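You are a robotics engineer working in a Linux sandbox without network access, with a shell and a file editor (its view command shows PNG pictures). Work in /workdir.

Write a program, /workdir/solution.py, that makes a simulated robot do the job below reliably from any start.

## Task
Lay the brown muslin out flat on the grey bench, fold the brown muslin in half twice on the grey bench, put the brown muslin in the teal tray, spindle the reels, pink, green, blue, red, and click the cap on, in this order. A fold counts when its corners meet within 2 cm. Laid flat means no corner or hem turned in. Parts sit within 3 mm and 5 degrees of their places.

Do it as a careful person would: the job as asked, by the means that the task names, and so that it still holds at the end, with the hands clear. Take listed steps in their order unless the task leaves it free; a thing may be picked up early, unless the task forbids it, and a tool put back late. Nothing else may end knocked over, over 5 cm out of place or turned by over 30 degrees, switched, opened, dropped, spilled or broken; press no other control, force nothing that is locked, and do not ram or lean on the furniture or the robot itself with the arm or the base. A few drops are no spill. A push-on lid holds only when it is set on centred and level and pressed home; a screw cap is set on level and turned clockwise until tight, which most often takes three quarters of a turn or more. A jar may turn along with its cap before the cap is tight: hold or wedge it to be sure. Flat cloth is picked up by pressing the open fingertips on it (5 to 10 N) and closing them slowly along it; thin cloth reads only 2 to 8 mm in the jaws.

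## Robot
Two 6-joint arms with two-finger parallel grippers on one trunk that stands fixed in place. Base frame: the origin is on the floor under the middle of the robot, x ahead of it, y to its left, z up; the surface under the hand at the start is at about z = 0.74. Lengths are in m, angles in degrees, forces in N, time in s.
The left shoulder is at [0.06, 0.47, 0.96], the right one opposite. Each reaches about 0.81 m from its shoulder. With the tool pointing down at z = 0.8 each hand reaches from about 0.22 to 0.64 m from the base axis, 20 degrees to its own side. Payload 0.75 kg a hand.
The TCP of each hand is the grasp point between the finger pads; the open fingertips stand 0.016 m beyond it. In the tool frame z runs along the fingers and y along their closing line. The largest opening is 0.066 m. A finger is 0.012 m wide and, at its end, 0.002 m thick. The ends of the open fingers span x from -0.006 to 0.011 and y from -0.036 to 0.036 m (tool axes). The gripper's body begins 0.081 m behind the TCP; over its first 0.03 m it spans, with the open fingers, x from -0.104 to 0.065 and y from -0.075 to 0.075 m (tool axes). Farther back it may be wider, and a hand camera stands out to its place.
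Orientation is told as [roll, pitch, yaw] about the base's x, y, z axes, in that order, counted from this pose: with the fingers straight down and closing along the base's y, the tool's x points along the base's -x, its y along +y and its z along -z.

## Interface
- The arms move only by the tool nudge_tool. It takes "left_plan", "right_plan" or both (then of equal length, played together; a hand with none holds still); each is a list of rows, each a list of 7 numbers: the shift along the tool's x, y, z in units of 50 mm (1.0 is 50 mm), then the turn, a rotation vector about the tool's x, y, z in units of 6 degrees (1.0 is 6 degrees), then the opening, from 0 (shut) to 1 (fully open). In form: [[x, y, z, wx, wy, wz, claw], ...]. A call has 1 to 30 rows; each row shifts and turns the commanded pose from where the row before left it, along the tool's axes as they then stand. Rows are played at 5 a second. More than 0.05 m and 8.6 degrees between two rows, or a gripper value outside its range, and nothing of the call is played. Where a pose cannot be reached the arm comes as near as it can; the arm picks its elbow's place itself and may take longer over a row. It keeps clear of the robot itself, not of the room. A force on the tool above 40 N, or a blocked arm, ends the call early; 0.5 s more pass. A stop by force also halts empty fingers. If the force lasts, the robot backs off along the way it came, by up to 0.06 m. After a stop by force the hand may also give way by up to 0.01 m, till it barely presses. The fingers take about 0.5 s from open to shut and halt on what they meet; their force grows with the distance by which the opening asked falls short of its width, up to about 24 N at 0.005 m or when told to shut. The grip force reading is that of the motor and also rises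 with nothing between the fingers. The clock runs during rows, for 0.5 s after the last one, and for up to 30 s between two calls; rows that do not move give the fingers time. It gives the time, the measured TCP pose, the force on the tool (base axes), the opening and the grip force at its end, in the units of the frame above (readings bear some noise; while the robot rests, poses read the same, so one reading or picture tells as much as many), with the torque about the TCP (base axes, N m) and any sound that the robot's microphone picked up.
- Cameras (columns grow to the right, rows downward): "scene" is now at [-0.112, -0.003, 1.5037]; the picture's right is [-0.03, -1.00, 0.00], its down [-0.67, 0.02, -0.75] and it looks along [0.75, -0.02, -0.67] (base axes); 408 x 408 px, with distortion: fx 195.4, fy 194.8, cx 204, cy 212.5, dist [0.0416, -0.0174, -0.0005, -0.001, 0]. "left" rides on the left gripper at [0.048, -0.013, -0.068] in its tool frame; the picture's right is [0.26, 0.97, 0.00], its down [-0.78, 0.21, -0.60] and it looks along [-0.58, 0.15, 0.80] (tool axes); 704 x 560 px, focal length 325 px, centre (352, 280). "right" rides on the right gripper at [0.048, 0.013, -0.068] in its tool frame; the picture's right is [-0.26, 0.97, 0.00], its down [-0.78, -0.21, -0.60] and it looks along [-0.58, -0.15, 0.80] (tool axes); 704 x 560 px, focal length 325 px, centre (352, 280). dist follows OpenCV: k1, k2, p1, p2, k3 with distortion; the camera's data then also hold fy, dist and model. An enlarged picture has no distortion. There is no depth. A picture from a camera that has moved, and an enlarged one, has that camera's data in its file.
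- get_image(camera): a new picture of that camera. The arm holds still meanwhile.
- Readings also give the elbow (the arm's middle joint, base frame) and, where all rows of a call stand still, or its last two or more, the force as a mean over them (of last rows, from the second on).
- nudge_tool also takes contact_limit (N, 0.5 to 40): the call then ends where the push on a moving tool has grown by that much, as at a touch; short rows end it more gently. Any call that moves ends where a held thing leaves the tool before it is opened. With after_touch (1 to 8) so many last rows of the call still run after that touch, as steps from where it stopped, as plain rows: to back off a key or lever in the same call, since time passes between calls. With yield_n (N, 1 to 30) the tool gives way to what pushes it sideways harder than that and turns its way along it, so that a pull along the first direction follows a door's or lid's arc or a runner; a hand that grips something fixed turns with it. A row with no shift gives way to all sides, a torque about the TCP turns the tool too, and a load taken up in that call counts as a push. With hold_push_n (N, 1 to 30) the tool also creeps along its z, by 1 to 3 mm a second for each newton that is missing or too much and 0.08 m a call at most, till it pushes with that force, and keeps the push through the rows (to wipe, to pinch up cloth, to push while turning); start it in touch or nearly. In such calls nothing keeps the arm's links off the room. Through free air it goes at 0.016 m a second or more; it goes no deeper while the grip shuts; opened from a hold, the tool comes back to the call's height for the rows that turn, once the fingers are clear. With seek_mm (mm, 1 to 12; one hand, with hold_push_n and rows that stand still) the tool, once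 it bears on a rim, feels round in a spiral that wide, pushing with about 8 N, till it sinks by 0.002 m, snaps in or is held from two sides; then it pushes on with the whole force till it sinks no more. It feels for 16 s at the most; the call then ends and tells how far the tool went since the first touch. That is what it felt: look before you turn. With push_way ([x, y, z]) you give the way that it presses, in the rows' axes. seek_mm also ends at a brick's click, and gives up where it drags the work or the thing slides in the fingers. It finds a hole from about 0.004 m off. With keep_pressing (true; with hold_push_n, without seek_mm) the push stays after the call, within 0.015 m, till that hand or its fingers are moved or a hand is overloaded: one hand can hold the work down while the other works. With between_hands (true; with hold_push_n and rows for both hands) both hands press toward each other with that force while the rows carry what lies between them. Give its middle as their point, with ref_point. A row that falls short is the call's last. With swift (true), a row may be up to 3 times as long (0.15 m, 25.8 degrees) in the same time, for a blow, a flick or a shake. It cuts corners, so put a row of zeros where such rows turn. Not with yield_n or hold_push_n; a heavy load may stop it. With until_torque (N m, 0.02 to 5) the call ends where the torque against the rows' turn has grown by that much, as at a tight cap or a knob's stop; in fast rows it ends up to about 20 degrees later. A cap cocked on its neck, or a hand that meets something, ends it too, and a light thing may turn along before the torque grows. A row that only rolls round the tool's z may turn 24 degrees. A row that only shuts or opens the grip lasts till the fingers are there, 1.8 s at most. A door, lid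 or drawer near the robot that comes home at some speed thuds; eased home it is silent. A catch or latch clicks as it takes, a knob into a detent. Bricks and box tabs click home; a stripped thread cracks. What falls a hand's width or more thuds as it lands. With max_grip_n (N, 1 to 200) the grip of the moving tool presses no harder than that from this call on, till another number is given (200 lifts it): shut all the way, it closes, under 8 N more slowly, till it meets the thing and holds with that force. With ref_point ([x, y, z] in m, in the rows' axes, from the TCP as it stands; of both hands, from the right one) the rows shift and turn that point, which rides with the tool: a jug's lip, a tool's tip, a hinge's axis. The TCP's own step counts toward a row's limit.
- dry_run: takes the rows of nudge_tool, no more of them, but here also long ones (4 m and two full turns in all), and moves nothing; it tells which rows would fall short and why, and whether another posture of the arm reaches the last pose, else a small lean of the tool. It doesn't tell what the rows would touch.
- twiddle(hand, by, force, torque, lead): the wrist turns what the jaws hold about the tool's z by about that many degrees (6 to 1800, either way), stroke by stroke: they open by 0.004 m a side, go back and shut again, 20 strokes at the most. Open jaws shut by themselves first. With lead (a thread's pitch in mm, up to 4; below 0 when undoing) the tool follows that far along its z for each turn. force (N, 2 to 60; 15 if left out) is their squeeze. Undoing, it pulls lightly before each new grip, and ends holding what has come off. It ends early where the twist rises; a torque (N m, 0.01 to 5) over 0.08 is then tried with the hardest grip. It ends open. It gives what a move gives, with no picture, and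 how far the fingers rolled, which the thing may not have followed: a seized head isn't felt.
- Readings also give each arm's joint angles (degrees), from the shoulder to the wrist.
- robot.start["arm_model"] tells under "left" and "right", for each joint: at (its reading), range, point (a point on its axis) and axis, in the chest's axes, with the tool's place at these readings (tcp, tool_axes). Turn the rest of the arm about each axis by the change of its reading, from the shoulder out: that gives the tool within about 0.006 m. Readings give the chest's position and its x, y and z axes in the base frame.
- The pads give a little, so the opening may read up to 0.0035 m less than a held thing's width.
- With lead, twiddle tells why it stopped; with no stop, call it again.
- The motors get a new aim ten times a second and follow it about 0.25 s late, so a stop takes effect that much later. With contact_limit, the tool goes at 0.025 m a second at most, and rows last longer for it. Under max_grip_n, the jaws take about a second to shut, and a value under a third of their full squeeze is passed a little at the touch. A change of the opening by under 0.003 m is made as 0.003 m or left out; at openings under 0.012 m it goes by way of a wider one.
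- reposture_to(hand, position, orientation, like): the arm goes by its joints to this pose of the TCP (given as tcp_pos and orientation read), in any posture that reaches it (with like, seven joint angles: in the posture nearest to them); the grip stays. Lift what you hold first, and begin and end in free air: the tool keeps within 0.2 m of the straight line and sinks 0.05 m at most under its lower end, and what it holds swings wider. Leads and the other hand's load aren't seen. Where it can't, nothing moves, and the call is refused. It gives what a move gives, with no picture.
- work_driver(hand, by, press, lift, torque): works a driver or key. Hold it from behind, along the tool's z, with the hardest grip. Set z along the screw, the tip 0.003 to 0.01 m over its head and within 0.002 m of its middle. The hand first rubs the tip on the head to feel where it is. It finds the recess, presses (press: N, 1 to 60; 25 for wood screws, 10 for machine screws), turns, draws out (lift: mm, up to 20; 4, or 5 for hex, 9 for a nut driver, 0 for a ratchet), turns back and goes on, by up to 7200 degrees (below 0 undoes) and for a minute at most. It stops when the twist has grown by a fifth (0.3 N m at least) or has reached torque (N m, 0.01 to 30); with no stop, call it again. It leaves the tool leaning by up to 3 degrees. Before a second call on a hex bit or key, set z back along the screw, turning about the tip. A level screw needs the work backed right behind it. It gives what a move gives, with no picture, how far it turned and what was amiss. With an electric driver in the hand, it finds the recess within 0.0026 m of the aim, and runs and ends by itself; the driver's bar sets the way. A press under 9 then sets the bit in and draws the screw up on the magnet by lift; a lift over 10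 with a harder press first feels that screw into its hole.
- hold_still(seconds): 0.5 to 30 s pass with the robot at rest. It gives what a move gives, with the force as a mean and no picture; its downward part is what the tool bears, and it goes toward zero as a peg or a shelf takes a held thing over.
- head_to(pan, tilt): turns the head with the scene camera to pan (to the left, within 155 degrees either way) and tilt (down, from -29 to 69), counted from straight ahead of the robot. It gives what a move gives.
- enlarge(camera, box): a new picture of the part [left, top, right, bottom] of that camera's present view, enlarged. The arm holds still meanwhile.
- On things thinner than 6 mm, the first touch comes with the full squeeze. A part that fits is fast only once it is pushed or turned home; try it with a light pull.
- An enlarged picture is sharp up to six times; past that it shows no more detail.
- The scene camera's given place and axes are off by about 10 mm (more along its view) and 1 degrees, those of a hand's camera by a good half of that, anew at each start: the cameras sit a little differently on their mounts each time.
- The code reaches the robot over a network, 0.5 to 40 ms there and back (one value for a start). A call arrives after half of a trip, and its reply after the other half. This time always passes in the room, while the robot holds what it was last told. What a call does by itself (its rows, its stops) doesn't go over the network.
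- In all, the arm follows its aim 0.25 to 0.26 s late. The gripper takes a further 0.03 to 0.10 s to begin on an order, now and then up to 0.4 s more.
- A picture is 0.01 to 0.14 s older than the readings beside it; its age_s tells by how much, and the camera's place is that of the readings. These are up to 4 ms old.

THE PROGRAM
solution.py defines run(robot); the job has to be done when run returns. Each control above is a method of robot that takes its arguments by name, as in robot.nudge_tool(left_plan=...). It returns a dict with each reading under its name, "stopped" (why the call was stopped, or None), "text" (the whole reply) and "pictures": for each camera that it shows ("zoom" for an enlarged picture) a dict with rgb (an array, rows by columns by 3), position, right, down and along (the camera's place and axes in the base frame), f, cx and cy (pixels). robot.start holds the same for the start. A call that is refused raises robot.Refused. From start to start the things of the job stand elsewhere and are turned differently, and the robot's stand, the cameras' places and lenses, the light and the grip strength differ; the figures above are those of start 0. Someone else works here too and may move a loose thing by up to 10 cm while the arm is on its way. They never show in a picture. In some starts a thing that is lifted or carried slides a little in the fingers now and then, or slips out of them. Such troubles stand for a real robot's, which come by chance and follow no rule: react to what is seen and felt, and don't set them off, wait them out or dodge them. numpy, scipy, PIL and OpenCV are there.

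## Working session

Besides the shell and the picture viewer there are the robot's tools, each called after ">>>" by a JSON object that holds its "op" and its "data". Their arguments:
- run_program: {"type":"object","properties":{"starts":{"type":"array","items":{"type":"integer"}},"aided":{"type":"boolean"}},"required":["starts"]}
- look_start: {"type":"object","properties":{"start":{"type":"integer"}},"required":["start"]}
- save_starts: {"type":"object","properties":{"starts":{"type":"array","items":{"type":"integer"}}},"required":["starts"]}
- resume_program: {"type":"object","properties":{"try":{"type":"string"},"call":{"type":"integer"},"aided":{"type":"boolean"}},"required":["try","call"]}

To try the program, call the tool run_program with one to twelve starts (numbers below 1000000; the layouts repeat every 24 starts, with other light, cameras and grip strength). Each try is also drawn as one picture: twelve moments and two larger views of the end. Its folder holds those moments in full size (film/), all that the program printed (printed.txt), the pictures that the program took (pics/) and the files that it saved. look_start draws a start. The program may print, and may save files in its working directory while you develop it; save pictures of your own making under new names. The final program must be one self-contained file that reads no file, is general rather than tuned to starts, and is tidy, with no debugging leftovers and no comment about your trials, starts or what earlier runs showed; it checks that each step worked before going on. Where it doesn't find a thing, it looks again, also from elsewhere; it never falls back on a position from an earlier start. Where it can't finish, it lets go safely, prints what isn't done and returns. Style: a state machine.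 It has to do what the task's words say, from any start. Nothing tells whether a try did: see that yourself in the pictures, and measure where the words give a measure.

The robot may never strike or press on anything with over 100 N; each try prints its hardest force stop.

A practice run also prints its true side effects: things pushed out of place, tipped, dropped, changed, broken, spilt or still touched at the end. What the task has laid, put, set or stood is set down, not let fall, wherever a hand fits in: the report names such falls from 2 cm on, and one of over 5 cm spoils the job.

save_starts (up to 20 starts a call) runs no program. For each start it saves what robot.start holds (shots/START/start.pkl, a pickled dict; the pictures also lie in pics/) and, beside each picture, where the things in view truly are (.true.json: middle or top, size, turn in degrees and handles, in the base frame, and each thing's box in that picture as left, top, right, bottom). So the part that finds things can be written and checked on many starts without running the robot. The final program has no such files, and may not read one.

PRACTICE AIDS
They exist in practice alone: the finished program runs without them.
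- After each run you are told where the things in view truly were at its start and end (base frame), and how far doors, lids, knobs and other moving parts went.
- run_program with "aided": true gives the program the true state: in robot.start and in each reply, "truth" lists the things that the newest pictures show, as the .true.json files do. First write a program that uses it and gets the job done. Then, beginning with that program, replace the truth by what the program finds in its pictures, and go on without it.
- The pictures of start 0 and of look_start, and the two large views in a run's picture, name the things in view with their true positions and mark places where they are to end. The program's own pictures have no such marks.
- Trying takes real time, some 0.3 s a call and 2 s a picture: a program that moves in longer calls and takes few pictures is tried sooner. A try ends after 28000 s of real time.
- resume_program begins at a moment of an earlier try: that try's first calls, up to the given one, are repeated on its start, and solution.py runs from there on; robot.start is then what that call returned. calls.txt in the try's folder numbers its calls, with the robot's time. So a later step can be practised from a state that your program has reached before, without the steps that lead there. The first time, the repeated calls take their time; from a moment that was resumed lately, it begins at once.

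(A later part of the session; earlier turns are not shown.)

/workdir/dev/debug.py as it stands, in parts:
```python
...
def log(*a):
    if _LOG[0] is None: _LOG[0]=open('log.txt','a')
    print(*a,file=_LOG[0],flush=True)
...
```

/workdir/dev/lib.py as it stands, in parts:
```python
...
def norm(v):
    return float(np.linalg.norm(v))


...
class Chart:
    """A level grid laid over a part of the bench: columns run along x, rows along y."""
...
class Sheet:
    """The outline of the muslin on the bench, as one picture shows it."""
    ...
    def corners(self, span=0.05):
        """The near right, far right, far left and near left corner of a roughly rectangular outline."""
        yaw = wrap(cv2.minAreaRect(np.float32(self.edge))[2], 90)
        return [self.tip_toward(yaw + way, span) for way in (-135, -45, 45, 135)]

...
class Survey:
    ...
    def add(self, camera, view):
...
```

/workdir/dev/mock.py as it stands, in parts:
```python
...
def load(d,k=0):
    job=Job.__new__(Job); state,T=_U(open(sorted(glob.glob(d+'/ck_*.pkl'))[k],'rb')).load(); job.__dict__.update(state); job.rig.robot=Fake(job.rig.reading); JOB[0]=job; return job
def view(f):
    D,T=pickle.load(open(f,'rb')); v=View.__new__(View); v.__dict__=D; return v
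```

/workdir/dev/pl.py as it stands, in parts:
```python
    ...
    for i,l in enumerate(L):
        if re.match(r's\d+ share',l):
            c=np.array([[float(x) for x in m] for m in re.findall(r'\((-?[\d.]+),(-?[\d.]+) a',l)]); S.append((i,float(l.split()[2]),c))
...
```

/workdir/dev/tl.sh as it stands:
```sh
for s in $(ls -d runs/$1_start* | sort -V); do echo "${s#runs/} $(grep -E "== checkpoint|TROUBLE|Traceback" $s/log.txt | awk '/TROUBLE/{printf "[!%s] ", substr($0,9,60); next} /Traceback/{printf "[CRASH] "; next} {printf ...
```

```bash
cd /workdir; bash dev/tl.sh 180 2>&1 | cut -c1-700; for d in runs/180_start*; do echo $d; grep -h "pleat\|laid\|closed\|home\|folded 2\|Trace" $d/log.txt | cut -c1-170; done
```

```text
180_start24 mta@67 sp@92 tri@154 sp@190 tri@250 mta@284 
180_start25 mta@67 sp@93 tri@194 sp@234 tri@316 [!spread the muslin is out of reach] spread@332 
180_start29 mta@66 mta@90 [!mta the fingers missed the tray's wall] mta@103 sp@117 tri@183 sp@218 oh@257 sp@281 fold_once@281 fold_twice@325 fetch_tray@394 mta@394 
180_start30 mta@67 sp@90 tri@157 sp@202 tri@261 [!spread the other hand is in the way] spread@273 tri@372 mta@410 
180_start31 mta@66 sp@90 tri@149 sp@189 oh@234 sp@258 fold_once@258 fold_twice@304 fetch_tray@361 fetch_tray@381 fetch_tray@396 stow@396 check_tray@425 move_tray_back@425 move_tray_back@441 find_spindle@441 
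180_start32 mta@66 sp@88 tri@147 sp@185 oh@222 sp@246 fold_once@246 fold_twice@290 [!fold_twice no upright pleat has risen in the middle of the s] spread@312 
180_start34 mta@67 sp@89 tri@149 sp@182 oh@218 sp@243 mta@290 
180_start35 mta@66 sp@89 tri@151 sp@185 sp@230 oh@265 sp@289 fold_once@289 fold_twice@330 fetch_tray@384 fetch_tray@405 fetch_tray@419 stow@419 check_tray@444 move_tray_back@444 move_tray_back@461 
180_start36 mta@66 sp@93 [!spread the muslin slipped out of the fingers] spread@146 tri@214 sp@253 tri@316 mta@355 
180_start40 mta@66 sp@89 tri@147 sp@182 oh@219 sp@243 mta@288 
180_start42 mta@66 sp@88 tri@147 sp@181 tri@245 mta@288 
180_start46 mta@68 sp@90 tri@151 sp@187 oh@220 sp@244 mta@290 
runs/180_start24
   folded 2 [-57.0, 10.0, -97.0, 29.0] 0.77
runs/180_start25
   folded 2 [-49.0, -4.0, -88.0, 30.0] 0.81
runs/180_start29
   folded 2 [-58.0, 7.0, -22.0, -30.0] 0.87
  pleat 0.049 -0.004
  pleat shut [240 t366.3] right tip[0.3362, 0.107, 0.7481] lean29 F[-1.0, -0.8, 4.0] w0.009
  pleat shut [248 t373.4] right tip[0.3363, 0.1115, 0.7478] lean29 F[0.3, 4.9, 8.7] w0.0026
   laid [11.0, -25.0, 4.0] [-3.0, 1.0, 0.0] [29.0, -32.0, 11.0] low [0.255, -0.046] [0.255, -0.046] [0.255, -0.046] top 0.757
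   folded 2 [-1.0, -4.0, 3.0, 24.0] 1.13
runs/180_start30
   folded 2 [-35.0, 31.0, 20.0, -44.0] 0.98
runs/180_start31
   folded 2 [-48.0, -43.0, -50.0, 18.0] 0.8
  pleat 0.044 -0.001
  pleat shut [218 t339.9] right tip[0.3551, 0.059, 0.7468] lean24 F[-1.6, -2.9, 5.3] w0.0048
   laid [-3.0, -2.0, 5.0] [-3.0, 9.0, 1.0] [-1.0, -1.0, 12.0] low [0.317, -0.111] [0.317, -0.111] [0.317, -0.111] top 0.753
   folded 2 [3.0, -0.0, 8.0, 2.0] 1.06
   folded 2 [3.0, -0.0, 8.0, 2.0] 1.06
   folded 2 [3.0, -0.0, 8.0, 2.0] 1.06
   closed [-3.0, -1.0, 4.0] [-1.0, 9.0, 1.0] [-1.0, 0.0, 11.0] low [0.317, -0.102] [0.317, -0.102] [0.317, -0.102] top 0.784
   laid [-1.0, 1.0, 4.0] [-1.0, 9.0, 1.0] [3.0, 3.0, 12.0] low [0.525, 0.132] [0.525, 0.132] [0.525, 0.132] top 0.769
   folded 2 [3.0, -8.0, 12.0, 3.0] 1.02
home [[0.378, 0.193, 0.75], [0.38, 0.2, 0.747], [0.379, 0.193, 0.746], [0.383, 0.194, 0.758]]
runs/180_start32
   folded 2 [-77.0, -9.0, -71.0, 26.0] 0.79
  pleat -0.001 -0.006
TROUBLE fold_twice no upright pleat has risen in the middle of the strip
runs/180_start34
   folded 2 [-75.0, -34.0, -57.0, 33.0] 0.77
runs/180_start35
   folded 2 [-72.0, 57.0, -39.0, -36.0] 0.84
  pleat 0.048 0.001
  pleat shut [243 t364.5] right tip[0.3599, 0.0634, 0.7472] lean24 F[2.9, 5.0, 0.5] w0.0042
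   laid [2.0, -7.0, 10.0] [4.0, -1.0, 0.0] [0.0, -5.0, 4.0] low [0.324, -0.104] [0.324, -0.104] [0.324, -0.104] top 0.753
   folded 2 [6.0, -1.0, 9.0, 7.0] 1.07
   folded 2 [5.0, -1.0, 10.0, 8.0] 1.07
   folded 2 [5.0, -1.0, 9.0, 7.0] 1.07
   closed [2.0, -6.0, 11.0] [4.0, -2.0, 0.0] [0.0, -5.0, 5.0] low [0.324, -0.097] [0.324, -0.097] [0.324, -0.097] top 0.779
   laid [6.0, -1.0, 11.0] [3.0, -2.0, 0.0] [1.0, -2.0, 8.0] low [0.516, 0.141] [0.516, 0.141] [0.516, 0.141] top 0.767
   folded 2 [3.0, -3.0, 5.0, 2.0] 1.02
runs/180_start36
   folded 2 [-62.0, -4.0, -77.0, 31.0] 0.71
runs/180_start40
   folded 2 [-54.0, -23.0, -80.0, 35.0] 0.82
runs/180_start42
   folded 2 [-64.0, 17.0, -83.0, -17.0] 0.75
runs/180_start46
   folded 2 [-68.0, -32.0, -71.0, 52.0] 0.83
```

```bash
cd /workdir; for s in 34 40 46; do echo == $s; awk '/checkpoint.*overhang/{f=1} f' runs/180_start$s/log.txt | cut -c1-200 | head -24; done; cat dev/sv.py
```

```text
== 34
== checkpoint 135 overhang 218.5
s136 share 0.56 (0.281,-0.031 a67 c2.1 b0.0) (0.534,-0.016 a72 c1.3 b2.3) (0.514,0.313 a86 c2.5 b0.0) (0.281,0.304 a132 c1.6 b0.0)
     true [[0.518, 0.312, 0.741], [0.534, -0.041, 0.741], [0.24, -0.057, 0.72], [0.24, 0.295, 0.708]] open 0.8 top 0.77
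  press [140 t226.7] left tip[0.4855, 0.2554, 0.7446] lean3 F[-3.4, 1.5, 9.9] w0.0075
  press [144 t234.5] right tip[0.466, -0.0143, 0.7461] lean33 F[-3.0, -3.8, 11.4] w0.0075
  drawn [145 t237.8] left tip[0.6237, 0.2642, 0.7446] lean3 F[-7.2, 1.3, 9.0] w0.0075 [145 t237.8] right tip[0.5869, -0.0172, 0.7456] lean33 F[-5.6, -2.4, 9.7] w0.0078
== checkpoint 147 move_tray_aside 243.0
  tray [0.421, 0.569, -0.164] true [0.421, 0.57, 0.755]
== checkpoint 148 spread 243.0
s149 share 1.01 (0.305,-0.048 a90 c1.2 b1.8) (0.658,-0.047 a93 c1.4 b3.2) (0.659,0.303 a92 c1.1 b0.0) (0.321,0.306 a109 c3.1 b3.2)
     true [[0.662, 0.304, 0.741], [0.657, -0.049, 0.741], [0.304, -0.049, 0.743], [0.312, 0.302, 0.755]] open 1.0 top 0.755
  hem [0.655, -0.046] [0.659, 0.302] [2.6, 5.8]
  hem [0.659, 0.302] [0.323, 0.304] [3.3, None]
  hem [0.323, 0.304] [0.305, -0.046] [2.6, 2.6]
  hem [0.305, -0.046] [0.655, -0.046] [3.6, None]
  pressed on [0.38, 0.28] yaw -3 [156 t252.0] left tip[0.3793, 0.2808, 0.7445] lean0 F[1.4, -0.1, 7.9] w0.0422
  shut [158 t256.9] left tip[0.3787, 0.2786, 0.7613] lean0 F[0.1, -0.6, -2.3] w0.0017
  pressed on [0.364, -0.007] yaw -3 [164 t261.4] right tip[0.3642, -0.0067, 0.7427] lean0 F[-1.5, -0.1, 9.6] w0.0415
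  shut [166 t270.1] right tip[0.3608, -0.0007, 0.7631] lean1 F[2.5, 4.6, -2.1] w0.0017
  lay rough 0.259
   stretch 0.272 0.013 10.9
   stretch 0.275 0.003 18.2
== checkpoint 176 move_tray_aside 290.3
== 40
== checkpoint 141 overhang 219.3
s142 share 0.55 (0.227,-0.008 a70 c1.2 b0.0) (0.479,0.006 a78 c1.8 b5.6) (0.463,0.328 a91 c2.0 b0.0) (0.279,0.331 a114 c7.9 b0.0)
     true [[0.466, 0.33, 0.742], [0.474, -0.016, 0.741], [0.181, -0.037, 0.73], [0.176, 0.31, 0.706]] open 0.8 top 0.771
  press [146 t227.3] left tip[0.4303, 0.2686, 0.7442] lean0 F[-3.9, 2.7, 12.2] w0.0078
  press [150 t234.7] right tip[0.409, -0.0026, 0.745] lean21 F[-3.4, -6.3, 13.9] w0.0077
  drawn [151 t238.1] left tip[0.5711, 0.2782, 0.7442] lean0 F[-6.7, 0.5, 13.0] w0.0075 [151 t238.1] right tip[0.5296, -0.0081, 0.7449] lean21 F[-7.4, -3.3, 12.3] w0.008
== checkpoint 153 move_tray_aside 243.2
  tray [0.37, 0.622, 0.515] true [0.371, 0.623, 0.755]
== checkpoint 154 spread 243.2
s155 share 0.99 (0.251,-0.023 a90 c0.7 b2.5) (0.607,-0.017 a91 c4.5 b7.4) (0.606,0.327 a86 c1.1 b2.6) (0.275,0.330 a105 c2.2 b2.8)
     true [[0.608, 0.326, 0.742], [0.595, -0.015, 0.741], [0.251, -0.024, 0.742], [0.268, 0.326, 0.754]] open 0.98 top 0.755
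  hem [0.603, -0.011] [0.604, 0.324] [2.8, 4.8]
  hem [0.604, 0.324] [0.277, 0.328] [3.3, None]
  hem [0.277, 0.328] [0.254, -0.022] [2.6, 2.6]
  hem [0.254, -0.022] [0.603, -0.011] [5.0, 3.6]
  pressed on [0.332, 0.301] yaw -4 [162 t252.8] left tip[0.3298, 0.3025, 0.7444] lean0 F[1.8, -1.3, 4.9] w0.0416
   STOP 163 stopped in row 6 (left hand): the held thing left the tool; the commanded pose is now the measured one
  shut [165 t259.3] left tip[0.3344, 0.2999, 0.7584] lean0 F[-0.4, -0.4, -2.7] w0.0018
  pressed on [0.309, 0.015] yaw -4 [171 t263.6] right tip[0.3107, 0.0154, 0.7431] lean0 F[-0.2, 0.6, 10.9] w0.0418
  shut [173 t268.7] right tip[0.3053, 0.0208, 0.7621] lean0 F[0.9, 2.9, -2.6] w0.0018
  lay rough 0.259
   stretch 0.272 0.013 11.1
   stretch 0.276 0.004 20.0
== checkpoint 183 move_tray_aside 288.2
== 46
== checkpoint 139 overhang 220.7
s140 share 0.55 (0.256,-0.041 a80 c5.4 b0.0) (0.481,-0.004 a76 c1.7 b5.5) (0.462,0.320 a95 c1.6 b0.0) (0.230,0.298 a114 c6.4 b0.0)
     true [[0.467, 0.321, 0.741], [0.479, -0.033, 0.741], [0.188, -0.045, 0.722], [0.18, 0.299, 0.718]] open 0.79 top 0.766
  press [144 t228.7] left tip[0.4305, 0.2631, 0.7435] lean1 F[-5.3, 1.6, 17.0] w0.0076
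  press [148 t236.4] right tip[0.4131, -0.0093, 0.7447] lean21 F[-3.9, -4.5, 12.1] w0.0072
  drawn [149 t239.7] left tip[0.5733, 0.2733, 0.7426] lean0 F[-7.3, -0.1, 13.0] w0.0074 [149 t239.7] right tip[0.5367, -0.0168, 0.7443] lean21 F[-7.3, -3.3, 11.8] w0.0074
== checkpoint 151 move_tray_aside 244.7
  tray [0.372, 0.619, 1.254] true [0.372, 0.619, 0.755]
== checkpoint 152 spread 244.7
s153 share 0.99 (0.260,-0.031 a96 c0.7 b2.5) (0.605,-0.024 a98 c1.6 b2.5) (0.603,0.324 a88 c0.9 b0.0) (0.270,0.321 a99 c2.4 b6.9)
     true [[0.606, 0.323, 0.741], [0.603, -0.029, 0.741], [0.26, -0.031, 0.741], [0.274, 0.314, 0.755]] open 0.99 top 0.755
  hem [0.602, -0.023] [0.601, 0.322] [2.8, 4.4]
  hem [0.601, 0.322] [0.275, 0.317] [2.6, None]
  hem [0.275, 0.317] [0.262, -0.029] [2.6, 2.6]
  hem [0.262, -0.029] [0.602, -0.023] [5.0, 3.6]
  pressed on [0.332, 0.294] yaw -2 [158 t251.9] left tip[0.3282, 0.2943, 0.7442] lean1 F[2.1, -1.2, 3.4] w0.0418
  shut [160 t261.4] left tip[0.3307, 0.2925, 0.7617] lean0 F[0.5, -0.5, -2.1] w0.0016
  pressed on [0.321, 0.008] yaw -2 [166 t265.8] right tip[0.3205, 0.009, 0.7432] lean0 F[-0.1, 1.7, 9.7] w0.0416
  shut [168 t270.7] right tip[0.3172, 0.0137, 0.7601] lean0 F[0.9, 2.6, -1.9] w0.0016
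  lay rough 0.258
   stretch 0.274 0.009 13.5
   stretch 0.278 0.003 21.5
   REACH left -1.4 [0.187, 0.283, 1.053]
== checkpoint 178 move_tray_aside 290.2
# raw scene snapshots: python dev/sv.py run:lo-hi ...
import sys,glob,re,cv2,numpy as np,os
ims=[]
for a in sys.argv[1:]:
    d,_,r=a.partition(':'); lo,hi=map(int,r.split('-'))
    for f in sorted(glob.glob(f'/workdir/runs/{d}/[shgcz][0-9]*.png'),key=lambda f:int(re.findall(r'(\d+)[a-z]*\.png',f)[0])):
        n=int(re.findall(r'(\d+)[a-z]*\.png',f)[0])
        if lo<=n<=hi and os.path.basename(f)[0] in os.environ.get('K','s'):
            im=cv2.imread(f); s=360/max(im.shape[:2]); im=cv2.resize(im,None,fx=s,fy=s,interpolation=cv2.INTER_AREA); o=np.zeros((360,360,3),np.uint8); o[:im.shape[0],:im.shape[1]]=im
            cv2.putText(o,d.split('start')[-1]+':'+os.path.basename(f)[:-4],(2,14),0,0.55,(0,0,255),2); ims.append(o)
n=int(os.environ.get('N',5))
cv2.imwrite('/workdir/view/a.png',np.vstack([np.hstack((ims[i:i+n]+[np.zeros_like(ims[0])]*n)[:n]) for i in range(0,len(ims),n)]))
```

```bash
cd /workdir; python - <<'EOF'
import cv2,numpy as np,glob,re
rows=[]
for s,ns in ((34,(136,149)),(40,(142,155)),(46,(140,153)),(31,None),(32,None),(35,None)):
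    d=f'/workdir/runs/180_start{s}/'
    if ns is None:
        L=open(d+'log.txt').read().splitlines(); i=[k for k,l in enumerate(L) if 'overhang' in l][0]
        ns=[int(l.split()[0][1:]) for l in L[i:] if re.match(r's\d+ share',l)][:2]
    ims=[]
    for n in ns:
        im=cv2.imread(d+f's{n:03d}.png'); h,w=im.shape[:2]; im=im[int(h*.28):int(h*.86),int(w*.15):int(w*.9)]
        im=cv2.resize(im,(460,356),interpolation=cv2.INTER_CUBIC); cv2.putText(im,f'{s}:{n}',(2,14),0,0.55,(0,0,255),2); ims.append(im)
    rows.append(np.hstack(ims))
cv2.imwrite('/workdir/view/a.png',np.hstack([np.vstack(rows[:3]),np.vstack(rows[3:])]))
EOF
```

```text
(no output)
```

View /workdir/view/a.png

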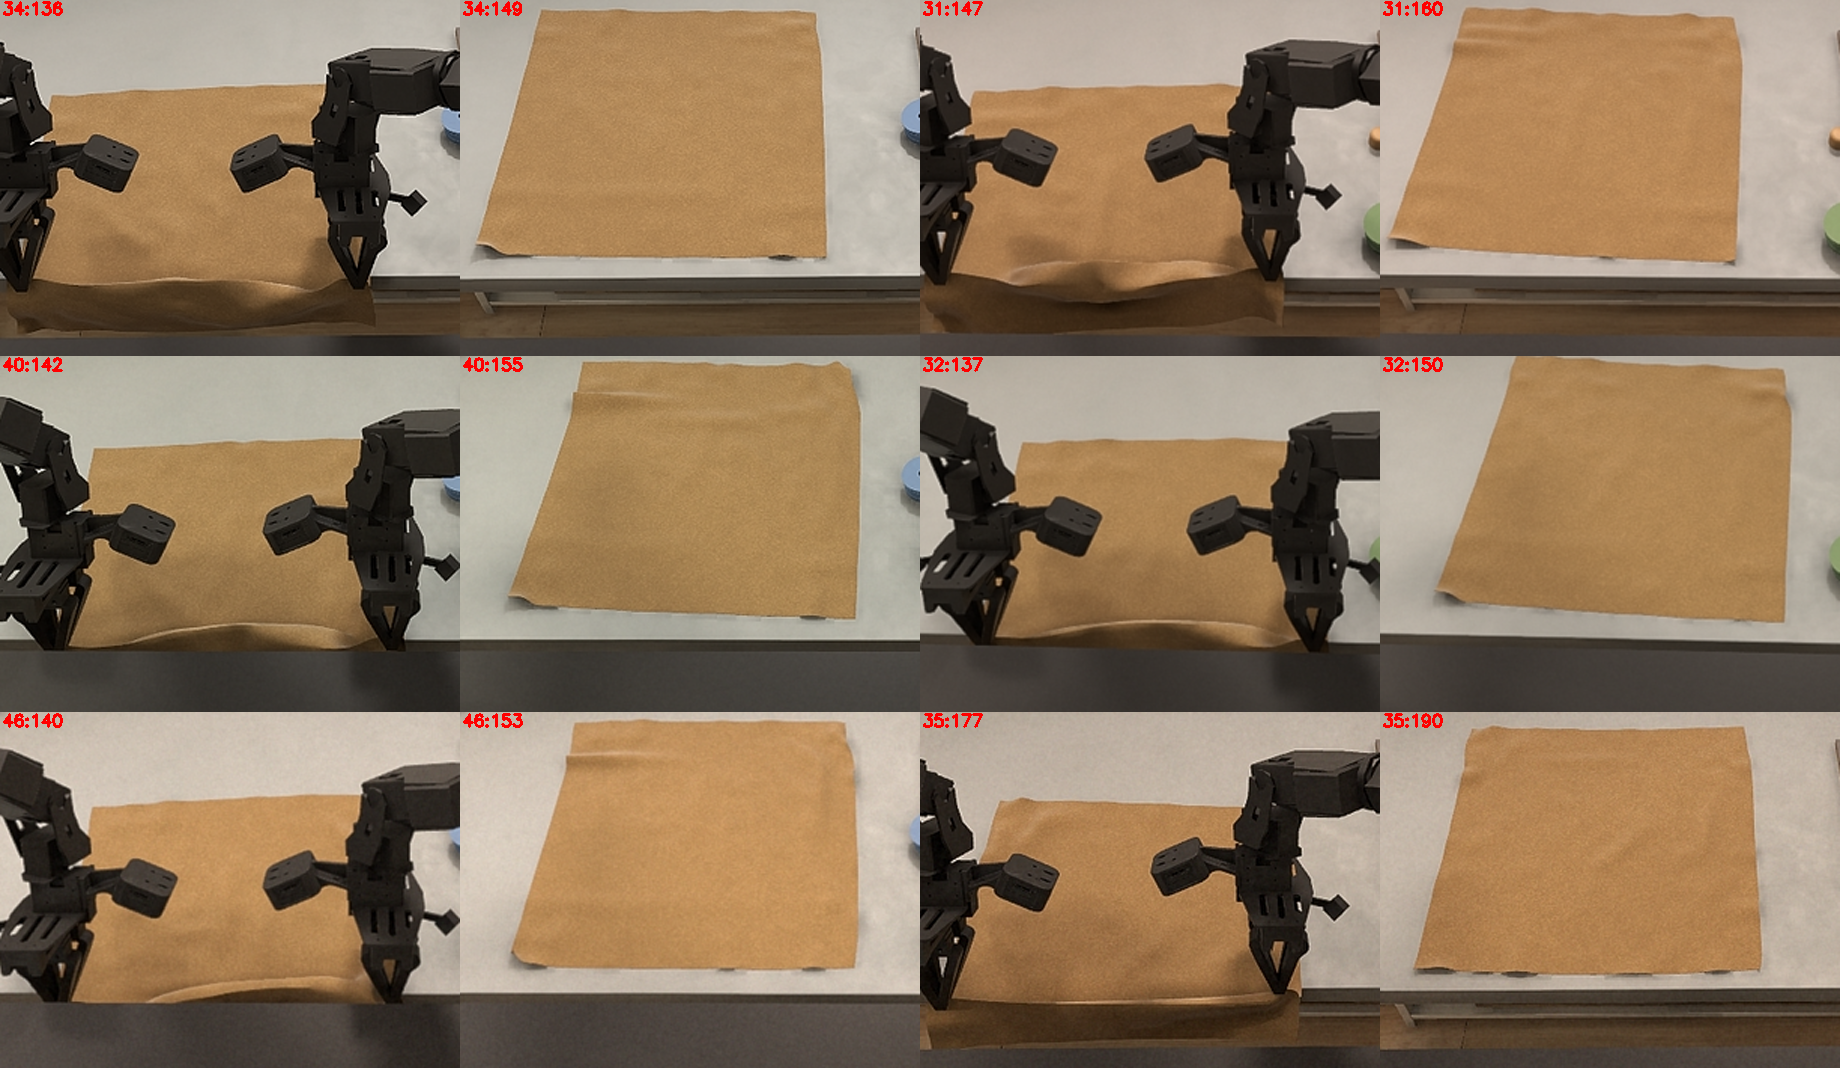

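```bash
cd /workdir; cat > /tmp/fl.py <<'EOF'
import glob,re,numpy as np,itertools
rows=[];seen=set()
for d in sorted(glob.glob('/workdir/runs/1[3-8][0-9]_start*')):
    try: L=open(d+'/log.txt').read().splitlines()
    except: continue
    for i,l in enumerate(L[:-1]):
        m=re.match(r's(\d+) share ([\d.]+) ',l)
        if not m or float(m.group(2))<0.93 or 'true' not in L[i+1]: continue
        cs=np.array([[float(x) for x in c] for c in re.findall(r'\(([-\d.]+),([-\d.]+) a([-\d.]+) c([-\d.]+) b([-\d.]+)\)',l)])
        T=np.array(eval(L[i+1].split('true')[1].split('open')[0])); op=float(L[i+1].split('open')[1].split()[0])
        key=tuple(np.round(T[:,:2],2).ravel())
        if key in seen or len(cs)!=4 or cs[:,0].min()<0.232: continue
        seen.add(key)
        sides=[np.linalg.norm(cs[k,:2]-cs[(k+1)%4,:2]) for k in range(4)]
        out=[]
        for k in range(4):
            j=np.argmin(np.linalg.norm(T[:,:2]-cs[k,:2],axis=1))
            short=[0.353-np.linalg.norm(T[j,:2]-T[(j+s)%4,:2]) for s in (1,3)]
            out.append((cs[k,2],cs[k,3],cs[k,4],0.499-np.linalg.norm(T[j,:2]-T[(j+2)%4,:2]),min(short),max(short),T[j,2]-0.741))
        ok=all(abs(o[0]-90)<9 and o[1]<7 and o[2]<11.5 for o in out) and min(sides)>0.334 and float(m.group(2))>0.95
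        k=max(range(4),key=lambda k:max(abs(out[k][0]-90)/9,out[k][1]/7,out[k][2]/11.5))
        o=out[k]
        rows.append((max(x[3] for x in out),f"{d[-11:]} s{m.group(1)} ok={int(ok)} share {m.group(2)} open {op} minside {min(sides)*1000:.0f} | k{k} a{o[0]:.0f} c{o[1]:.1f} b{o[2]:.1f} diag-{o[3]*1000:.0f} sides-{o[4]*1000:.0f},{o[5]*1000:.0f} z{o[6]*1000:.0f} | worst diag {max(x[3] for x in out)*1000:.0f}"))
for r in sorted(rows): print(r[1])
EOF
python /tmp/fl.py
```

```text
175_start31 s166 ok=1 share 1.0 open 0.99 minside 348 | k1 a87 c0.9 b4.0 diag-2 sides--2,3 z0 | worst diag 2
175_start36 s223 ok=1 share 1.0 open 0.98 minside 346 | k0 a97 c0.9 b3.5 diag-3 sides-4,4 z6 | worst diag 3
145_start17 s179 ok=0 share 1.0 open 0.98 minside 341 | k2 a102 c0.9 b0.0 diag-3 sides-4,6 z0 | worst diag 4
172_start29 s182 ok=0 share 1.01 open 0.99 minside 336 | k3 a103 c1.2 b3.3 diag-5 sides-2,8 z11 | worst diag 5
155_start10 s208 ok=1 share 1.0 open 0.99 minside 343 | k1 a90 c3.1 b6.7 diag-6 sides-2,2 z0 | worst diag 6
180_start34 s149 ok=0 share 1.01 open 1.0 minside 338 | k3 a109 c3.1 b3.2 diag-7 sides-2,3 z14 | worst diag 7
155_start16 s324 ok=1 share 1.0 open 0.98 minside 342 | k2 a95 c1.8 b2.6 diag-7 sides-3,9 z0 | worst diag 7
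172_start35 s149 ok=0 share 1.0 open 0.99 minside 345 | k1 a101 c1.8 b2.1 diag-8 sides-3,5 z0 | worst diag 8
172_start26 s245 ok=1 share 1.0 open 0.98 minside 339 | k2 a95 c2.6 b2.5 diag-8 sides-8,11 z0 | worst diag 8
155_start18 s583 ok=0 share 0.99 open 0.97 minside 335 | k1 a102 c1.5 b0.0 diag-8 sides-4,5 z0 | worst diag 8
175_start34 s154 ok=1 share 0.99 open 0.98 minside 346 | k1 a95 c2.2 b0.0 diag-8 sides-3,4 z0 | worst diag 8
175_start30 s148 ok=0 share 1.0 open 0.99 minside 332 | k3 a100 c1.5 b0.0 diag-9 sides--1,10 z7 | worst diag 9
145_start12 s343 ok=0 share 0.99 open 0.98 minside 343 | k0 a104 c1.7 b4.7 diag-9 sides-5,9 z19 | worst diag 9
172_start28 s372 ok=0 share 0.99 open 0.97 minside 338 | k1 a78 c1.5 b6.7 diag-8 sides-1,3 z6 | worst diag 9
172_start46 s183 ok=1 share 0.99 open 0.98 minside 342 | k2 a97 c3.8 b2.7 diag-8 sides-7,9 z0 | worst diag 9
/155_start7 s258 ok=0 share 1.0 open 0.98 minside 341 | k1 a81 c1.5 b5.6 diag-4 sides-2,3 z0 | worst diag 9
172_start24 s331 ok=1 share 1.0 open 0.98 minside 339 | k1 a86 c1.1 b6.2 diag-9 sides-2,5 z0 | worst diag 9
/145_start2 s324 ok=0 share 1.01 open 0.98 minside 347 | k2 a78 c1.4 b5.9 diag--5 sides-3,6 z0 | worst diag 10
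180_start29 s183 ok=0 share 1.0 open 0.98 minside 338 | k0 a99 c0.8 b2.5 diag-8 sides-4,5 z0 | worst diag 10
/145_start8 s615 ok=1 share 0.99 open 0.97 minside 345 | k2 a82 c1.7 b3.7 diag-10 sides-6,6 z9 | worst diag 10
175_start25 s151 ok=0 share 1.0 open 0.99 minside 339 | k3 a99 c1.7 b4.1 diag-10 sides-4,5 z12 | worst diag 10
155_start15 s269 ok=0 share 0.98 open 0.97 minside 339 | k3 a101 c1.1 b3.8 diag-11 sides-11,12 z0 | worst diag 11
180_start31 s160 ok=0 share 1.0 open 0.98 minside 342 | k1 a102 c2.3 b0.0 diag-11 sides-2,7 z0 | worst diag 11
/155_start7 s293 ok=1 share 0.99 open 0.98 minside 342 | k1 a83 c1.6 b5.4 diag-5 sides-3,5 z0 | worst diag 11
172_start39 s219 ok=1 share 1.01 open 0.98 minside 345 | k2 a96 c2.3 b0.0 diag-11 sides--0,10 z0 | worst diag 11
145_start17 s586 ok=0 share 0.99 open 0.96 minside 339 | k0 a100 c0.7 b0.0 diag-8 sides-2,9 z2 | worst diag 11
175_start40 s151 ok=0 share 1.0 open 0.98 minside 334 | k3 a102 c0.9 b0.0 diag-11 sides--1,9 z8 | worst diag 11
/155_start7 s222 ok=0 share 0.99 open 0.98 minside 342 | k2 a99 c3.3 b0.0 diag-11 sides-6,9 z0 | worst diag 11
175_start36 s160 ok=0 share 1.0 open 0.99 minside 338 | k1 a111 c1.5 b0.0 diag-11 sides-5,8 z0 | worst diag 11
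155_start18 s548 ok=0 share 0.98 open 0.97 minside 334 | k3 a101 c1.7 b4.7 diag-8 sides-8,11 z10 | worst diag 12
/145_start1 s290 ok=1 share 1.0 open 0.98 minside 344 | k2 a94 c1.1 b2.0 diag-0 sides-1,8 z3 | worst diag 12
155_start13 s357 ok=1 share 1.01 open 0.98 minside 349 | k0 a95 c1.2 b0.0 diag--3 sides-2,5 z0 | worst diag 12
155_start15 s323 ok=0 share 0.97 open 0.96 minside 333 | k0 a98 c2.8 b0.0 diag-12 sides-2,13 z0 | worst diag 12
180_start32 s150 ok=0 share 1.0 open 0.98 minside 338 | k3 a100 c2.5 b5.0 diag-12 sides--0,6 z14 | worst diag 12
155_start15 s278 ok=0 share 0.97 open 0.96 minside 336 | k3 a99 c1.2 b4.4 diag-12 sides-13,14 z0 | worst diag 12
172_start33 s236 ok=0 share 1.0 open 0.98 minside 346 | k3 a100 c1.3 b5.3 diag-12 sides-1,11 z11 | worst diag 12
155_start15 s436 ok=0 share 0.97 open 0.97 minside 337 | k0 a100 c3.1 b0.0 diag-10 sides-2,13 z0 | worst diag 13
175_start25 s194 ok=0 share 1.0 open 0.99 minside 337 | k3 a100 c2.0 b4.4 diag-13 sides-5,6 z12 | worst diag 13
172_start26 s751 ok=1 share 1.0 open 0.98 minside 349 | k2 a83 c1.7 b6.1 diag--1 sides-1,7 z0 | worst diag 13
155_start15 s314 ok=0 share 0.97 open 0.97 minside 334 | k0 a100 c2.8 b0.0 diag-13 sides-1,13 z0 | worst diag 13
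155_start15 s367 ok=0 share 0.97 open 0.96 minside 334 | k0 a101 c3.0 b0.0 diag-13 sides-3,15 z0 | worst diag 13
172_start24 s156 ok=0 share 0.99 open 0.98 minside 333 | k0 a97 c0.7 b2.0 diag-4 sides-3,4 z0 | worst diag 13
172_start32 s242 ok=0 share 0.99 open 0.98 minside 333 | k3 a98 c2.2 b4.0 diag-13 sides-4,11 z13 | worst diag 13
155_start15 s402 ok=1 share 0.98 open 0.97 minside 338 | k0 a98 c2.2 b0.0 diag-6 sides-1,10 z0 | worst diag 13
145_start21 s551 ok=0 share 0.99 open 0.97 minside 341 | k2 a90 c4.1 b11.7 diag-14 sides-7,14 z0 | worst diag 14
145_start12 s502 ok=1 share 0.99 open 0.96 minside 338 | k2 a98 c2.7 b0.0 diag-7 sides-5,7 z0 | worst diag 14
172_start32 s160 ok=0 share 0.99 open 0.97 minside 328 | k3 a101 c2.1 b4.2 diag-14 sides-1,16 z13 | worst diag 14
175_start42 s205 ok=0 share 0.99 open 0.98 minside 342 | k0 a100 c2.4 b5.7 diag-15 sides-7,8 z14 | worst diag 15
155_start18 s511 ok=0 share 0.99 open 0.97 minside 335 | k3 a99 c1.6 b5.2 diag-4 sides-9,12 z11 | worst diag 15
155_start23 s220 ok=1 share 0.99 open 0.98 minside 343 | k3 a98 c0.7 b0.0 diag-15 sides-5,6 z3 | worst diag 15
155_start19 s301 ok=1 share 1.0 open 0.98 minside 347 | k1 a85 c1.5 b0.0 diag-15 sides-3,17 z13 | worst diag 15
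172_start26 s670 ok=1 share 1.0 open 0.98 minside 345 | k1 a96 c1.6 b3.5 diag-15 sides-6,9 z12 | worst diag 15
172_start28 s547 ok=0 share 0.99 open 0.97 minside 340 | k1 a104 c2.0 b0.0 diag-10 sides-3,11 z0 | worst diag 16
145_start21 s647 ok=1 share 0.99 open 0.98 minside 340 | k2 a94 c4.1 b11.2 diag-16 sides-3,12 z0 | worst diag 16
/145_start9 s300 ok=1 share 0.99 open 0.97 minside 342 | k0 a98 c0.7 b2.8 diag-2 sides-6,10 z3 | worst diag 17
172_start26 s181 ok=0 share 1.0 open 0.98 minside 347 | k3 a99 c2.4 b8.1 diag-17 sides-7,13 z12 | worst diag 17
145_start14 s266 ok=0 share 1.0 open 0.98 minside 336 | k1 a105 c0.9 b0.0 diag-17 sides-4,4 z0 | worst diag 17
172_start27 s748 ok=0 share 0.99 open 0.97 minside 338 | k3 a99 c1.0 b0.0 diag-17 sides-5,9 z3 | worst diag 17
155_start18 s264 ok=0 share 0.99 open 0.97 minside 337 | k0 a100 c0.7 b2.9 diag-7 sides-6,9 z1 | worst diag 17
/145_start8 s291 ok=0 share 1.0 open 0.98 minside 345 | k0 a102 c3.1 b7.1 diag-17 sides-12,16 z12 | worst diag 17
145_start12 s305 ok=0 share 0.99 open 0.98 minside 338 | k0 a111 c2.1 b4.3 diag-17 sides-9,16 z22 | worst diag 17
/145_start0 s286 ok=0 share 0.99 open 0.97 minside 340 | k1 a99 c2.0 b0.0 diag-17 sides-7,17 z8 | worst diag 17
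145_start21 s682 ok=0 share 0.99 open 0.96 minside 340 | k2 a92 c4.3 b11.9 diag-17 sides-3,11 z0 | worst diag 17
145_start17 s500 ok=0 share 0.97 open 0.95 minside 331 | k1 a101 c2.9 b0.0 diag-15 sides-8,10 z7 | worst diag 18
145_start17 s509 ok=0 share 0.97 open 0.96 minside 332 | k1 a104 c2.6 b0.0 diag-15 sides-8,12 z7 | worst diag 18
/145_start8 s282 ok=0 share 1.0 open 0.98 minside 346 | k0 a100 c3.5 b8.1 diag-18 sides-12,14 z12 | worst diag 18
145_start21 s196 ok=0 share 1.0 open 0.98 minside 339 | k1 a99 c4.9 b11.4 diag-18 sides-7,10 z0 | worst diag 18
/145_start8 s326 ok=0 share 1.0 open 0.98 minside 346 | k0 a101 c3.0 b7.8 diag-18 sides-12,16 z12 | worst diag 18
172_start47 s201 ok=0 share 1.0 open 0.98 minside 342 | k1 a104 c2.6 b0.0 diag-19 sides-4,12 z19 | worst diag 19
175_start43 s291 ok=0 share 0.99 open 0.96 minside 343 | k2 a72 c0.8 b3.1 diag-19 sides-4,9 z14 | worst diag 19
/145_start2 s260 ok=1 share 0.99 open 0.97 minside 343 | k0 a96 c3.1 b8.8 diag-19 sides-8,17 z11 | worst diag 19
/145_start5 s231 ok=1 share 1.0 open 0.98 minside 345 | k3 a95 c0.9 b2.6 diag-5 sides-8,11 z0 | worst diag 19
155_start18 s192 ok=0 share 0.99 open 0.98 minside 330 | k3 a98 c0.9 b0.0 diag-19 sides-3,5 z1 | worst diag 19
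/155_start6 s311 ok=0 share 1.0 open 0.98 minside 345 | k3 a100 c2.1 b3.9 diag-19 sides-4,8 z1 | worst diag 19
172_start39 s155 ok=0 share 1.0 open 0.99 minside 341 | k3 a102 c1.2 b5.4 diag-20 sides-9,14 z12 | worst diag 20
/155_start6 s236 ok=0 share 0.99 open 0.97 minside 341 | k3 a100 c2.1 b4.6 diag-20 sides-5,9 z1 | worst diag 20
/155_start6 s273 ok=0 share 1.0 open 0.98 minside 343 | k3 a99 c2.4 b4.5 diag-20 sides-7,8 z1 | worst diag 20
145_start21 s267 ok=0 share 1.0 open 1.0 minside 341 | k1 a101 c4.4 b10.4 diag-20 sides-5,10 z0 | worst diag 20
172_start33 s568 ok=0 share 0.99 open 0.97 minside 335 | k1 a105 c1.3 b0.0 diag-5 sides-3,5 z4 | worst diag 21
/145_start2 s225 ok=0 share 0.99 open 0.96 minside 343 | k1 a81 c1.1 b4.1 diag-3 sides-5,8 z4 | worst diag 22
172_start27 s389 ok=1 share 0.98 open 0.97 minside 343 | k3 a91 c1.9 b8.5 diag-22 sides-11,13 z14 | worst diag 22
155_start18 s229 ok=0 share 1.0 open 0.98 minside 330 | k3 a97 c0.9 b0.0 diag-22 sides--0,6 z2 | worst diag 22
172_start45 s247 ok=0 share 0.99 open 0.96 minside 338 | k0 a100 c0.7 b0.0 diag-22 sides-0,13 z0 | worst diag 22
172_start27 s661 ok=0 share 0.99 open 0.97 minside 339 | k3 a100 c1.0 b0.0 diag-23 sides-5,10 z4 | worst diag 23
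145_start21 s231 ok=0 share 0.99 open 0.97 minside 336 | k1 a101 c4.6 b10.9 diag-23 sides-8,10 z0 | worst diag 23
/145_start2 s188 ok=1 share 0.99 open 0.97 minside 342 | k0 a97 c3.7 b7.4 diag-23 sides-8,15 z11 | worst diag 23
/145_start4 s338 ok=0 share 0.99 open 0.98 minside 339 | k0 a107 c3.5 b5.4 diag-24 sides-13,16 z11 | worst diag 24
180_start46 s153 ok=0 share 0.99 open 0.99 minside 333 | k3 a99 c2.4 b6.9 diag-24 sides-8,21 z14 | worst diag 24
175_start44 s244 ok=1 share 0.99 open 0.96 minside 342 | k0 a96 c3.9 b9.3 diag-24 sides-12,18 z9 | worst diag 24
/145_start1 s649 ok=1 share 0.99 open 0.96 minside 341 | k1 a82 c2.2 b5.7 diag-3 sides-0,16 z4 | worst diag 25
155_start16 s261 ok=0 share 0.99 open 0.98 minside 330 | k3 a108 c2.9 b5.0 diag-25 sides-5,21 z17 | worst diag 25
/145_start4 s301 ok=0 share 0.99 open 0.97 minside 342 | k0 a105 c3.4 b5.9 diag-25 sides-14,16 z11 | worst diag 25
155_start16 s227 ok=0 share 0.99 open 0.98 minside 330 | k3 a111 c3.1 b4.1 diag-25 sides-5,21 z18 | worst diag 25
172_start45 s422 ok=1 share 0.98 open 0.96 minside 344 | k2 a87 c1.7 b8.2 diag-26 sides-16,20 z9 | worst diag 26
180_start40 s155 ok=0 share 0.99 open 0.98 minside 331 | k3 a105 c2.2 b2.8 diag-27 sides-3,13 z13 | worst diag 27
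155_start16 s193 ok=0 share 0.98 open 0.97 minside 324 | k3 a111 c2.8 b4.0 diag-27 sides-8,27 z17 | worst diag 27
155_start20 s300 ok=1 share 0.99 open 0.97 minside 346 | k1 a96 c0.9 b0.0 diag-4 sides-3,15 z0 | worst diag 27
155_start20 s546 ok=0 share 1.0 open 0.97 minside 343 | k1 a102 c2.2 b0.0 diag-27 sides-1,7 z0 | worst diag 27
172_start24 s718 ok=0 share 0.99 open 0.96 minside 333 | k2 a111 c5.1 b5.8 diag-28 sides-20,21 z0 | worst diag 28
/145_start3 s641 ok=0 share 0.98 open 0.97 minside 340 | k2 a95 c4.9 b12.1 diag-29 sides-19,22 z0 | worst diag 29
172_start39 s524 ok=0 share 1.0 open 0.98 minside 337 | k2 a101 c2.7 b0.0 diag-29 sides-12,25 z0 | worst diag 29
155_start22 s323 ok=0 share 0.94 open 0.93 minside 320 | k2 a108 c2.0 b0.0 diag-29 sides-1,3 z0 | worst diag 29
/145_start5 s720 ok=0 share 0.99 open 0.97 minside 336 | k3 a109 c2.2 b1.9 diag-30 sides-8,21 z15 | worst diag 30
/145_start4 s606 ok=0 share 0.99 open 0.98 minside 327 | k2 a116 c3.6 b2.8 diag-31 sides-21,23 z0 | worst diag 31
/145_start8 s148 ok=0 share 1.0 open 0.99 minside 339 | k1 a129 c5.4 b4.3 diag-32 sides-16,19 z0 | worst diag 32
/145_start4 s568 ok=0 share 0.99 open 0.97 minside 330 | k2 a113 c3.6 b3.9 diag-32 sides-22,23 z0 | worst diag 32
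172_start39 s707 ok=0 share 0.99 open 0.97 minside 332 | k2 a104 c3.1 b0.0 diag-33 sides-12,30 z0 | worst diag 33
/145_start4 s675 ok=0 share 1.0 open 0.98 minside 341 | k3 a105 c3.6 b5.8 diag-33 sides-18,20 z10 | worst diag 33
/145_start1 s612 ok=0 share 0.99 open 0.96 minside 336 | k2 a100 c2.3 b3.3 diag-33 sides-18,19 z0 | worst diag 33
/145_start2 s602 ok=0 share 1.0 open 0.98 minside 337 | k1 a116 c0.9 b0.0 diag-33 sides-15,20 z0 | worst diag 33
172_start39 s396 ok=0 share 1.0 open 0.98 minside 338 | k1 a104 c3.1 b0.0 diag-0 sides-4,16 z0 | worst diag 34
172_start39 s458 ok=0 share 0.99 open 0.98 minside 329 | k3 a113 c1.3 b2.0 diag-34 sides-17,22 z16 | worst diag 34
172_start24 s612 ok=0 share 0.99 open 0.97 minside 333 | k2 a111 c4.7 b6.4 diag-34 sides-18,25 z0 | worst diag 34
/145_start3 s605 ok=0 share 0.98 open 0.96 minside 344 | k2 a88 c4.5 b16.0 diag-35 sides-23,27 z0 | worst diag 35
/145_start3 s569 ok=0 share 0.98 open 0.96 minside 342 | k2 a90 c5.4 b15.9 diag-36 sides-22,26 z0 | worst diag 36
/145_start4 s531 ok=0 share 0.99 open 0.97 minside 329 | k2 a115 c3.9 b3.5 diag-36 sides-20,22 z0 | worst diag 36
/145_start2 s636 ok=0 share 0.99 open 0.97 minside 339 | k1 a112 c1.1 b0.0 diag-36 sides-15,19 z0 | worst diag 36
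/145_start2 s673 ok=0 share 0.99 open 0.98 minside 341 | k1 a108 c1.7 b0.0 diag-36 sides-16,20 z0 | worst diag 36
/145_start4 s190 ok=0 share 1.0 open 0.98 minside 339 | k1 a133 c5.9 b4.0 diag-37 sides-18,21 z0 | worst diag 37
/145_start9 s610 ok=0 share 0.99 open 0.97 minside 323 | k3 a114 c2.4 b0.0 diag-37 sides-8,24 z21 | worst diag 37
/145_start4 s712 ok=0 share 0.99 open 0.98 minside 338 | k2 a73 c0.8 b0.0 diag-2 sides-15,22 z15 | worst diag 37
/145_start4 s155 ok=0 share 0.99 open 0.97 minside 336 | k1 a139 c6.0 b3.4 diag-37 sides-20,23 z0 | worst diag 37
/145_start9 s645 ok=0 share 0.98 open 0.96 minside 327 | k3 a113 c2.7 b0.0 diag-38 sides-9,19 z19 | worst diag 38
/145_start9 s680 ok=0 share 0.98 open 0.95 minside 326 | k3 a115 c2.6 b0.0 diag-38 sides-7,22 z20 | worst diag 38
/145_start8 s182 ok=0 share 0.99 open 0.97 minside 335 | k1 a129 c5.3 b2.6 diag-38 sides-17,24 z0 | worst diag 38
/145_start8 s220 ok=0 share 0.99 open 0.98 minside 335 | k1 a123 c5.5 b4.7 diag-38 sides-17,21 z0 | worst diag 38
/145_start4 s224 ok=0 share 1.0 open 0.98 minside 337 | k1 a136 c5.8 b3.5 diag-38 sides-19,23 z0 | worst diag 38
172_start46 s562 ok=0 share 0.98 open 0.97 minside 311 | k1 a157 c5.9 b0.0 diag-41 sides-11,31 z7 | worst diag 41
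172_start35 s327 ok=0 share 0.99 open 0.97 minside 329 | k1 a131 c4.4 b0.0 diag-42 sides-23,27 z0 | worst diag 42
145_start21 s479 ok=0 share 0.99 open 0.96 minside 324 | k2 a125 c3.1 b0.0 diag-42 sides-23,30 z0 | worst diag 42
145_start21 s515 ok=0 share 0.98 open 0.96 minside 341 | k2 a93 c5.3 b15.5 diag-43 sides-27,34 z0 | worst diag 43
145_start12 s207 ok=0 share 0.99 open 0.98 minside 339 | k1 a117 c2.8 b7.8 diag-44 sides-11,41 z0 | worst diag 44
172_start35 s551 ok=0 share 0.98 open 0.96 minside 320 | k2 a117 c4.0 b0.0 diag-45 sides-26,30 z0 | worst diag 45
/145_start3 s231 ok=0 share 0.99 open 0.97 minside 338 | k1 a117 c4.3 b8.5 diag-52 sides-28,33 z0 | worst diag 52
/145_start3 s404 ok=0 share 0.99 open 0.97 minside 331 | k1 a123 c3.2 b4.9 diag-53 sides-27,31 z4 | worst diag 53
/145_start3 s439 ok=0 share 0.99 open 0.97 minside 332 | k1 a123 c3.3 b5.3 diag-53 sides-27,30 z4 | worst diag 53
/145_start3 s265 ok=0 share 0.99 open 0.96 minside 339 | k1 a120 c4.2 b7.9 diag-56 sides-29,35 z0 | worst diag 56
/145_start3 s302 ok=0 share 0.99 open 0.97 minside 331 | k1 a128 c4.2 b5.8 diag-56 sides-28,34 z0 | worst diag 56
155_start22 s353 ok=0 share 0.93 open 0.91 minside 328 | k2 a97 c2.4 b0.0 diag-61 sides-27,29 z0 | worst diag 61
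145_start12 s241 ok=0 share 0.99 open 0.96 minside 321 | k1 a113 c1.6 b3.6 diag-66 sides-21,55 z2 | worst diag 66
145_start12 s173 ok=0 share 0.99 open 0.97 minside 306 | k1 a125 c1.1 b3.7 diag-73 sides-32,60 z0 | worst diag 73
```

```bash
cd /workdir; export OMP_NUM_THREADS=1; cat > /tmp/fl2.py <<'EOF'
exec(open('/workdir/dev/mock.py').read())
import re
rows=[];seen=set()
for d in sorted(glob.glob('/workdir/runs/1[4-8][0-9]_start*')):
    try: L=open(d+'/log.txt').read().splitlines()
    except: continue
    for i,l in enumerate(L[:-1]):
        m=re.match(r's(\d+) share ([\d.]+) ',l)
        if not m or float(m.group(2))<0.96 or 'true' not in L[i+1]: continue
        T=np.array(eval(L[i+1].split('true')[1].split('open')[0])); op=float(L[i+1].split('open')[1].split()[0])
        key=tuple(np.round(T[:,:2],2).ravel())
        if key in seen or T[:,0].min()<0.232: continue
        seen.add(key)
        try: sh=Sheet(view(d+f'/s{m.group(1)}.pkl'),Chart((0.2,-0.45),(0.95,0.7),0.0015),T[:,:2].mean(0),0.004)
        except Exception as e: continue
        tips=sh.corners(0.15); cs=np.array([t.corner for t in tips])
        sides=[norm(cs[k]-cs[(k+1)%4]) for k in range(4)]
        out=[]
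        for k,t in enumerate(tips):
            j=np.argmin(norm(T[:,:2]-cs[k],axis=1))
            # true shortfall of this corner from the ideal place given by the other three
            sh2=sorted(0.353-norm(T[j]-T[(j+s)%4]) for s in (1,3))
            out.append((t.angle,t.crooked*1000,t.blunt*1000,sh2[0]*1000,sh2[1]*1000,(T[j,2]-0.741)*1000))
        rows.append((d[-11:],m.group(1),op,sh.share,min(sides),out))
pickle.dump(rows,open('/tmp/fl2.pkl','wb')); print(len(rows))
EOF
time python /tmp/fl2.py; cat > /tmp/fl3.py <<'EOF'
import pickle,numpy as np
rows=pickle.load(open('/tmp/fl2.pkl','rb')); R=[]
for d,n,op,share,side,out in rows:
    out=np.array(out); why=('A' if (abs(out[:,0]-90)>=9).any() else '')+('C' if (out[:,1]>=7).any() else '')+('B' if (out[:,2]>=11.5).any() else '')+('S' if side<=0.334 else '')
    k=np.argmax(out[:,3]); j=np.argmax(np.maximum.reduce([abs(out[:,0]-90)/9,out[:,1]/7,out[:,2]/11.5]))
    R.append((out[k,3],f"{d} {n} {why or '-':4s} op{op} side{side*1000:.0f} true k{k} {out[k,3]:.0f},{out[k,4]:.0f} z{out[k,5]:.0f} [a{out[k,0]:.0f} c{out[k,1]:.1f} b{out[k,2]:.1f}]"+(f" worst k{j} a{out[j,0]:.0f} c{out[j,1]:.1f} b{out[j,2]:.1f}" if j!=k else '')))
for r in sorted(R):
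    if r[0]>11 or ' -  ' not in r[1]: print(r[1])
print(sum(r[0]<=11 and ' -  ' in r[1] for r in R),'accepted with <=11')
EOF
python /tmp/fl3.py
```

```text
Traceback (most recent call last):
  File "/tmp/fl2.py", line 20, in <module>
    j=np.argmin(norm(T[:,:2]-cs[k],axis=1))
                ~~~~^^^^^^^^^^^^^^^^^^^^^^
TypeError: norm() got an unexpected keyword argument 'axis'

real	0m0.787s
user	0m0.578s
sys	0m0.116s
Traceback (most recent call last):
  File "/tmp/fl3.py", line 2, in <module>
    rows=pickle.load(open('/tmp/fl2.pkl','rb')); R=[]
                     ~~~~^^^^^^^^^^^^^^^^^^^^^
FileNotFoundError: [Errno 2] No such file or directory: '/tmp/fl2.pkl'
```

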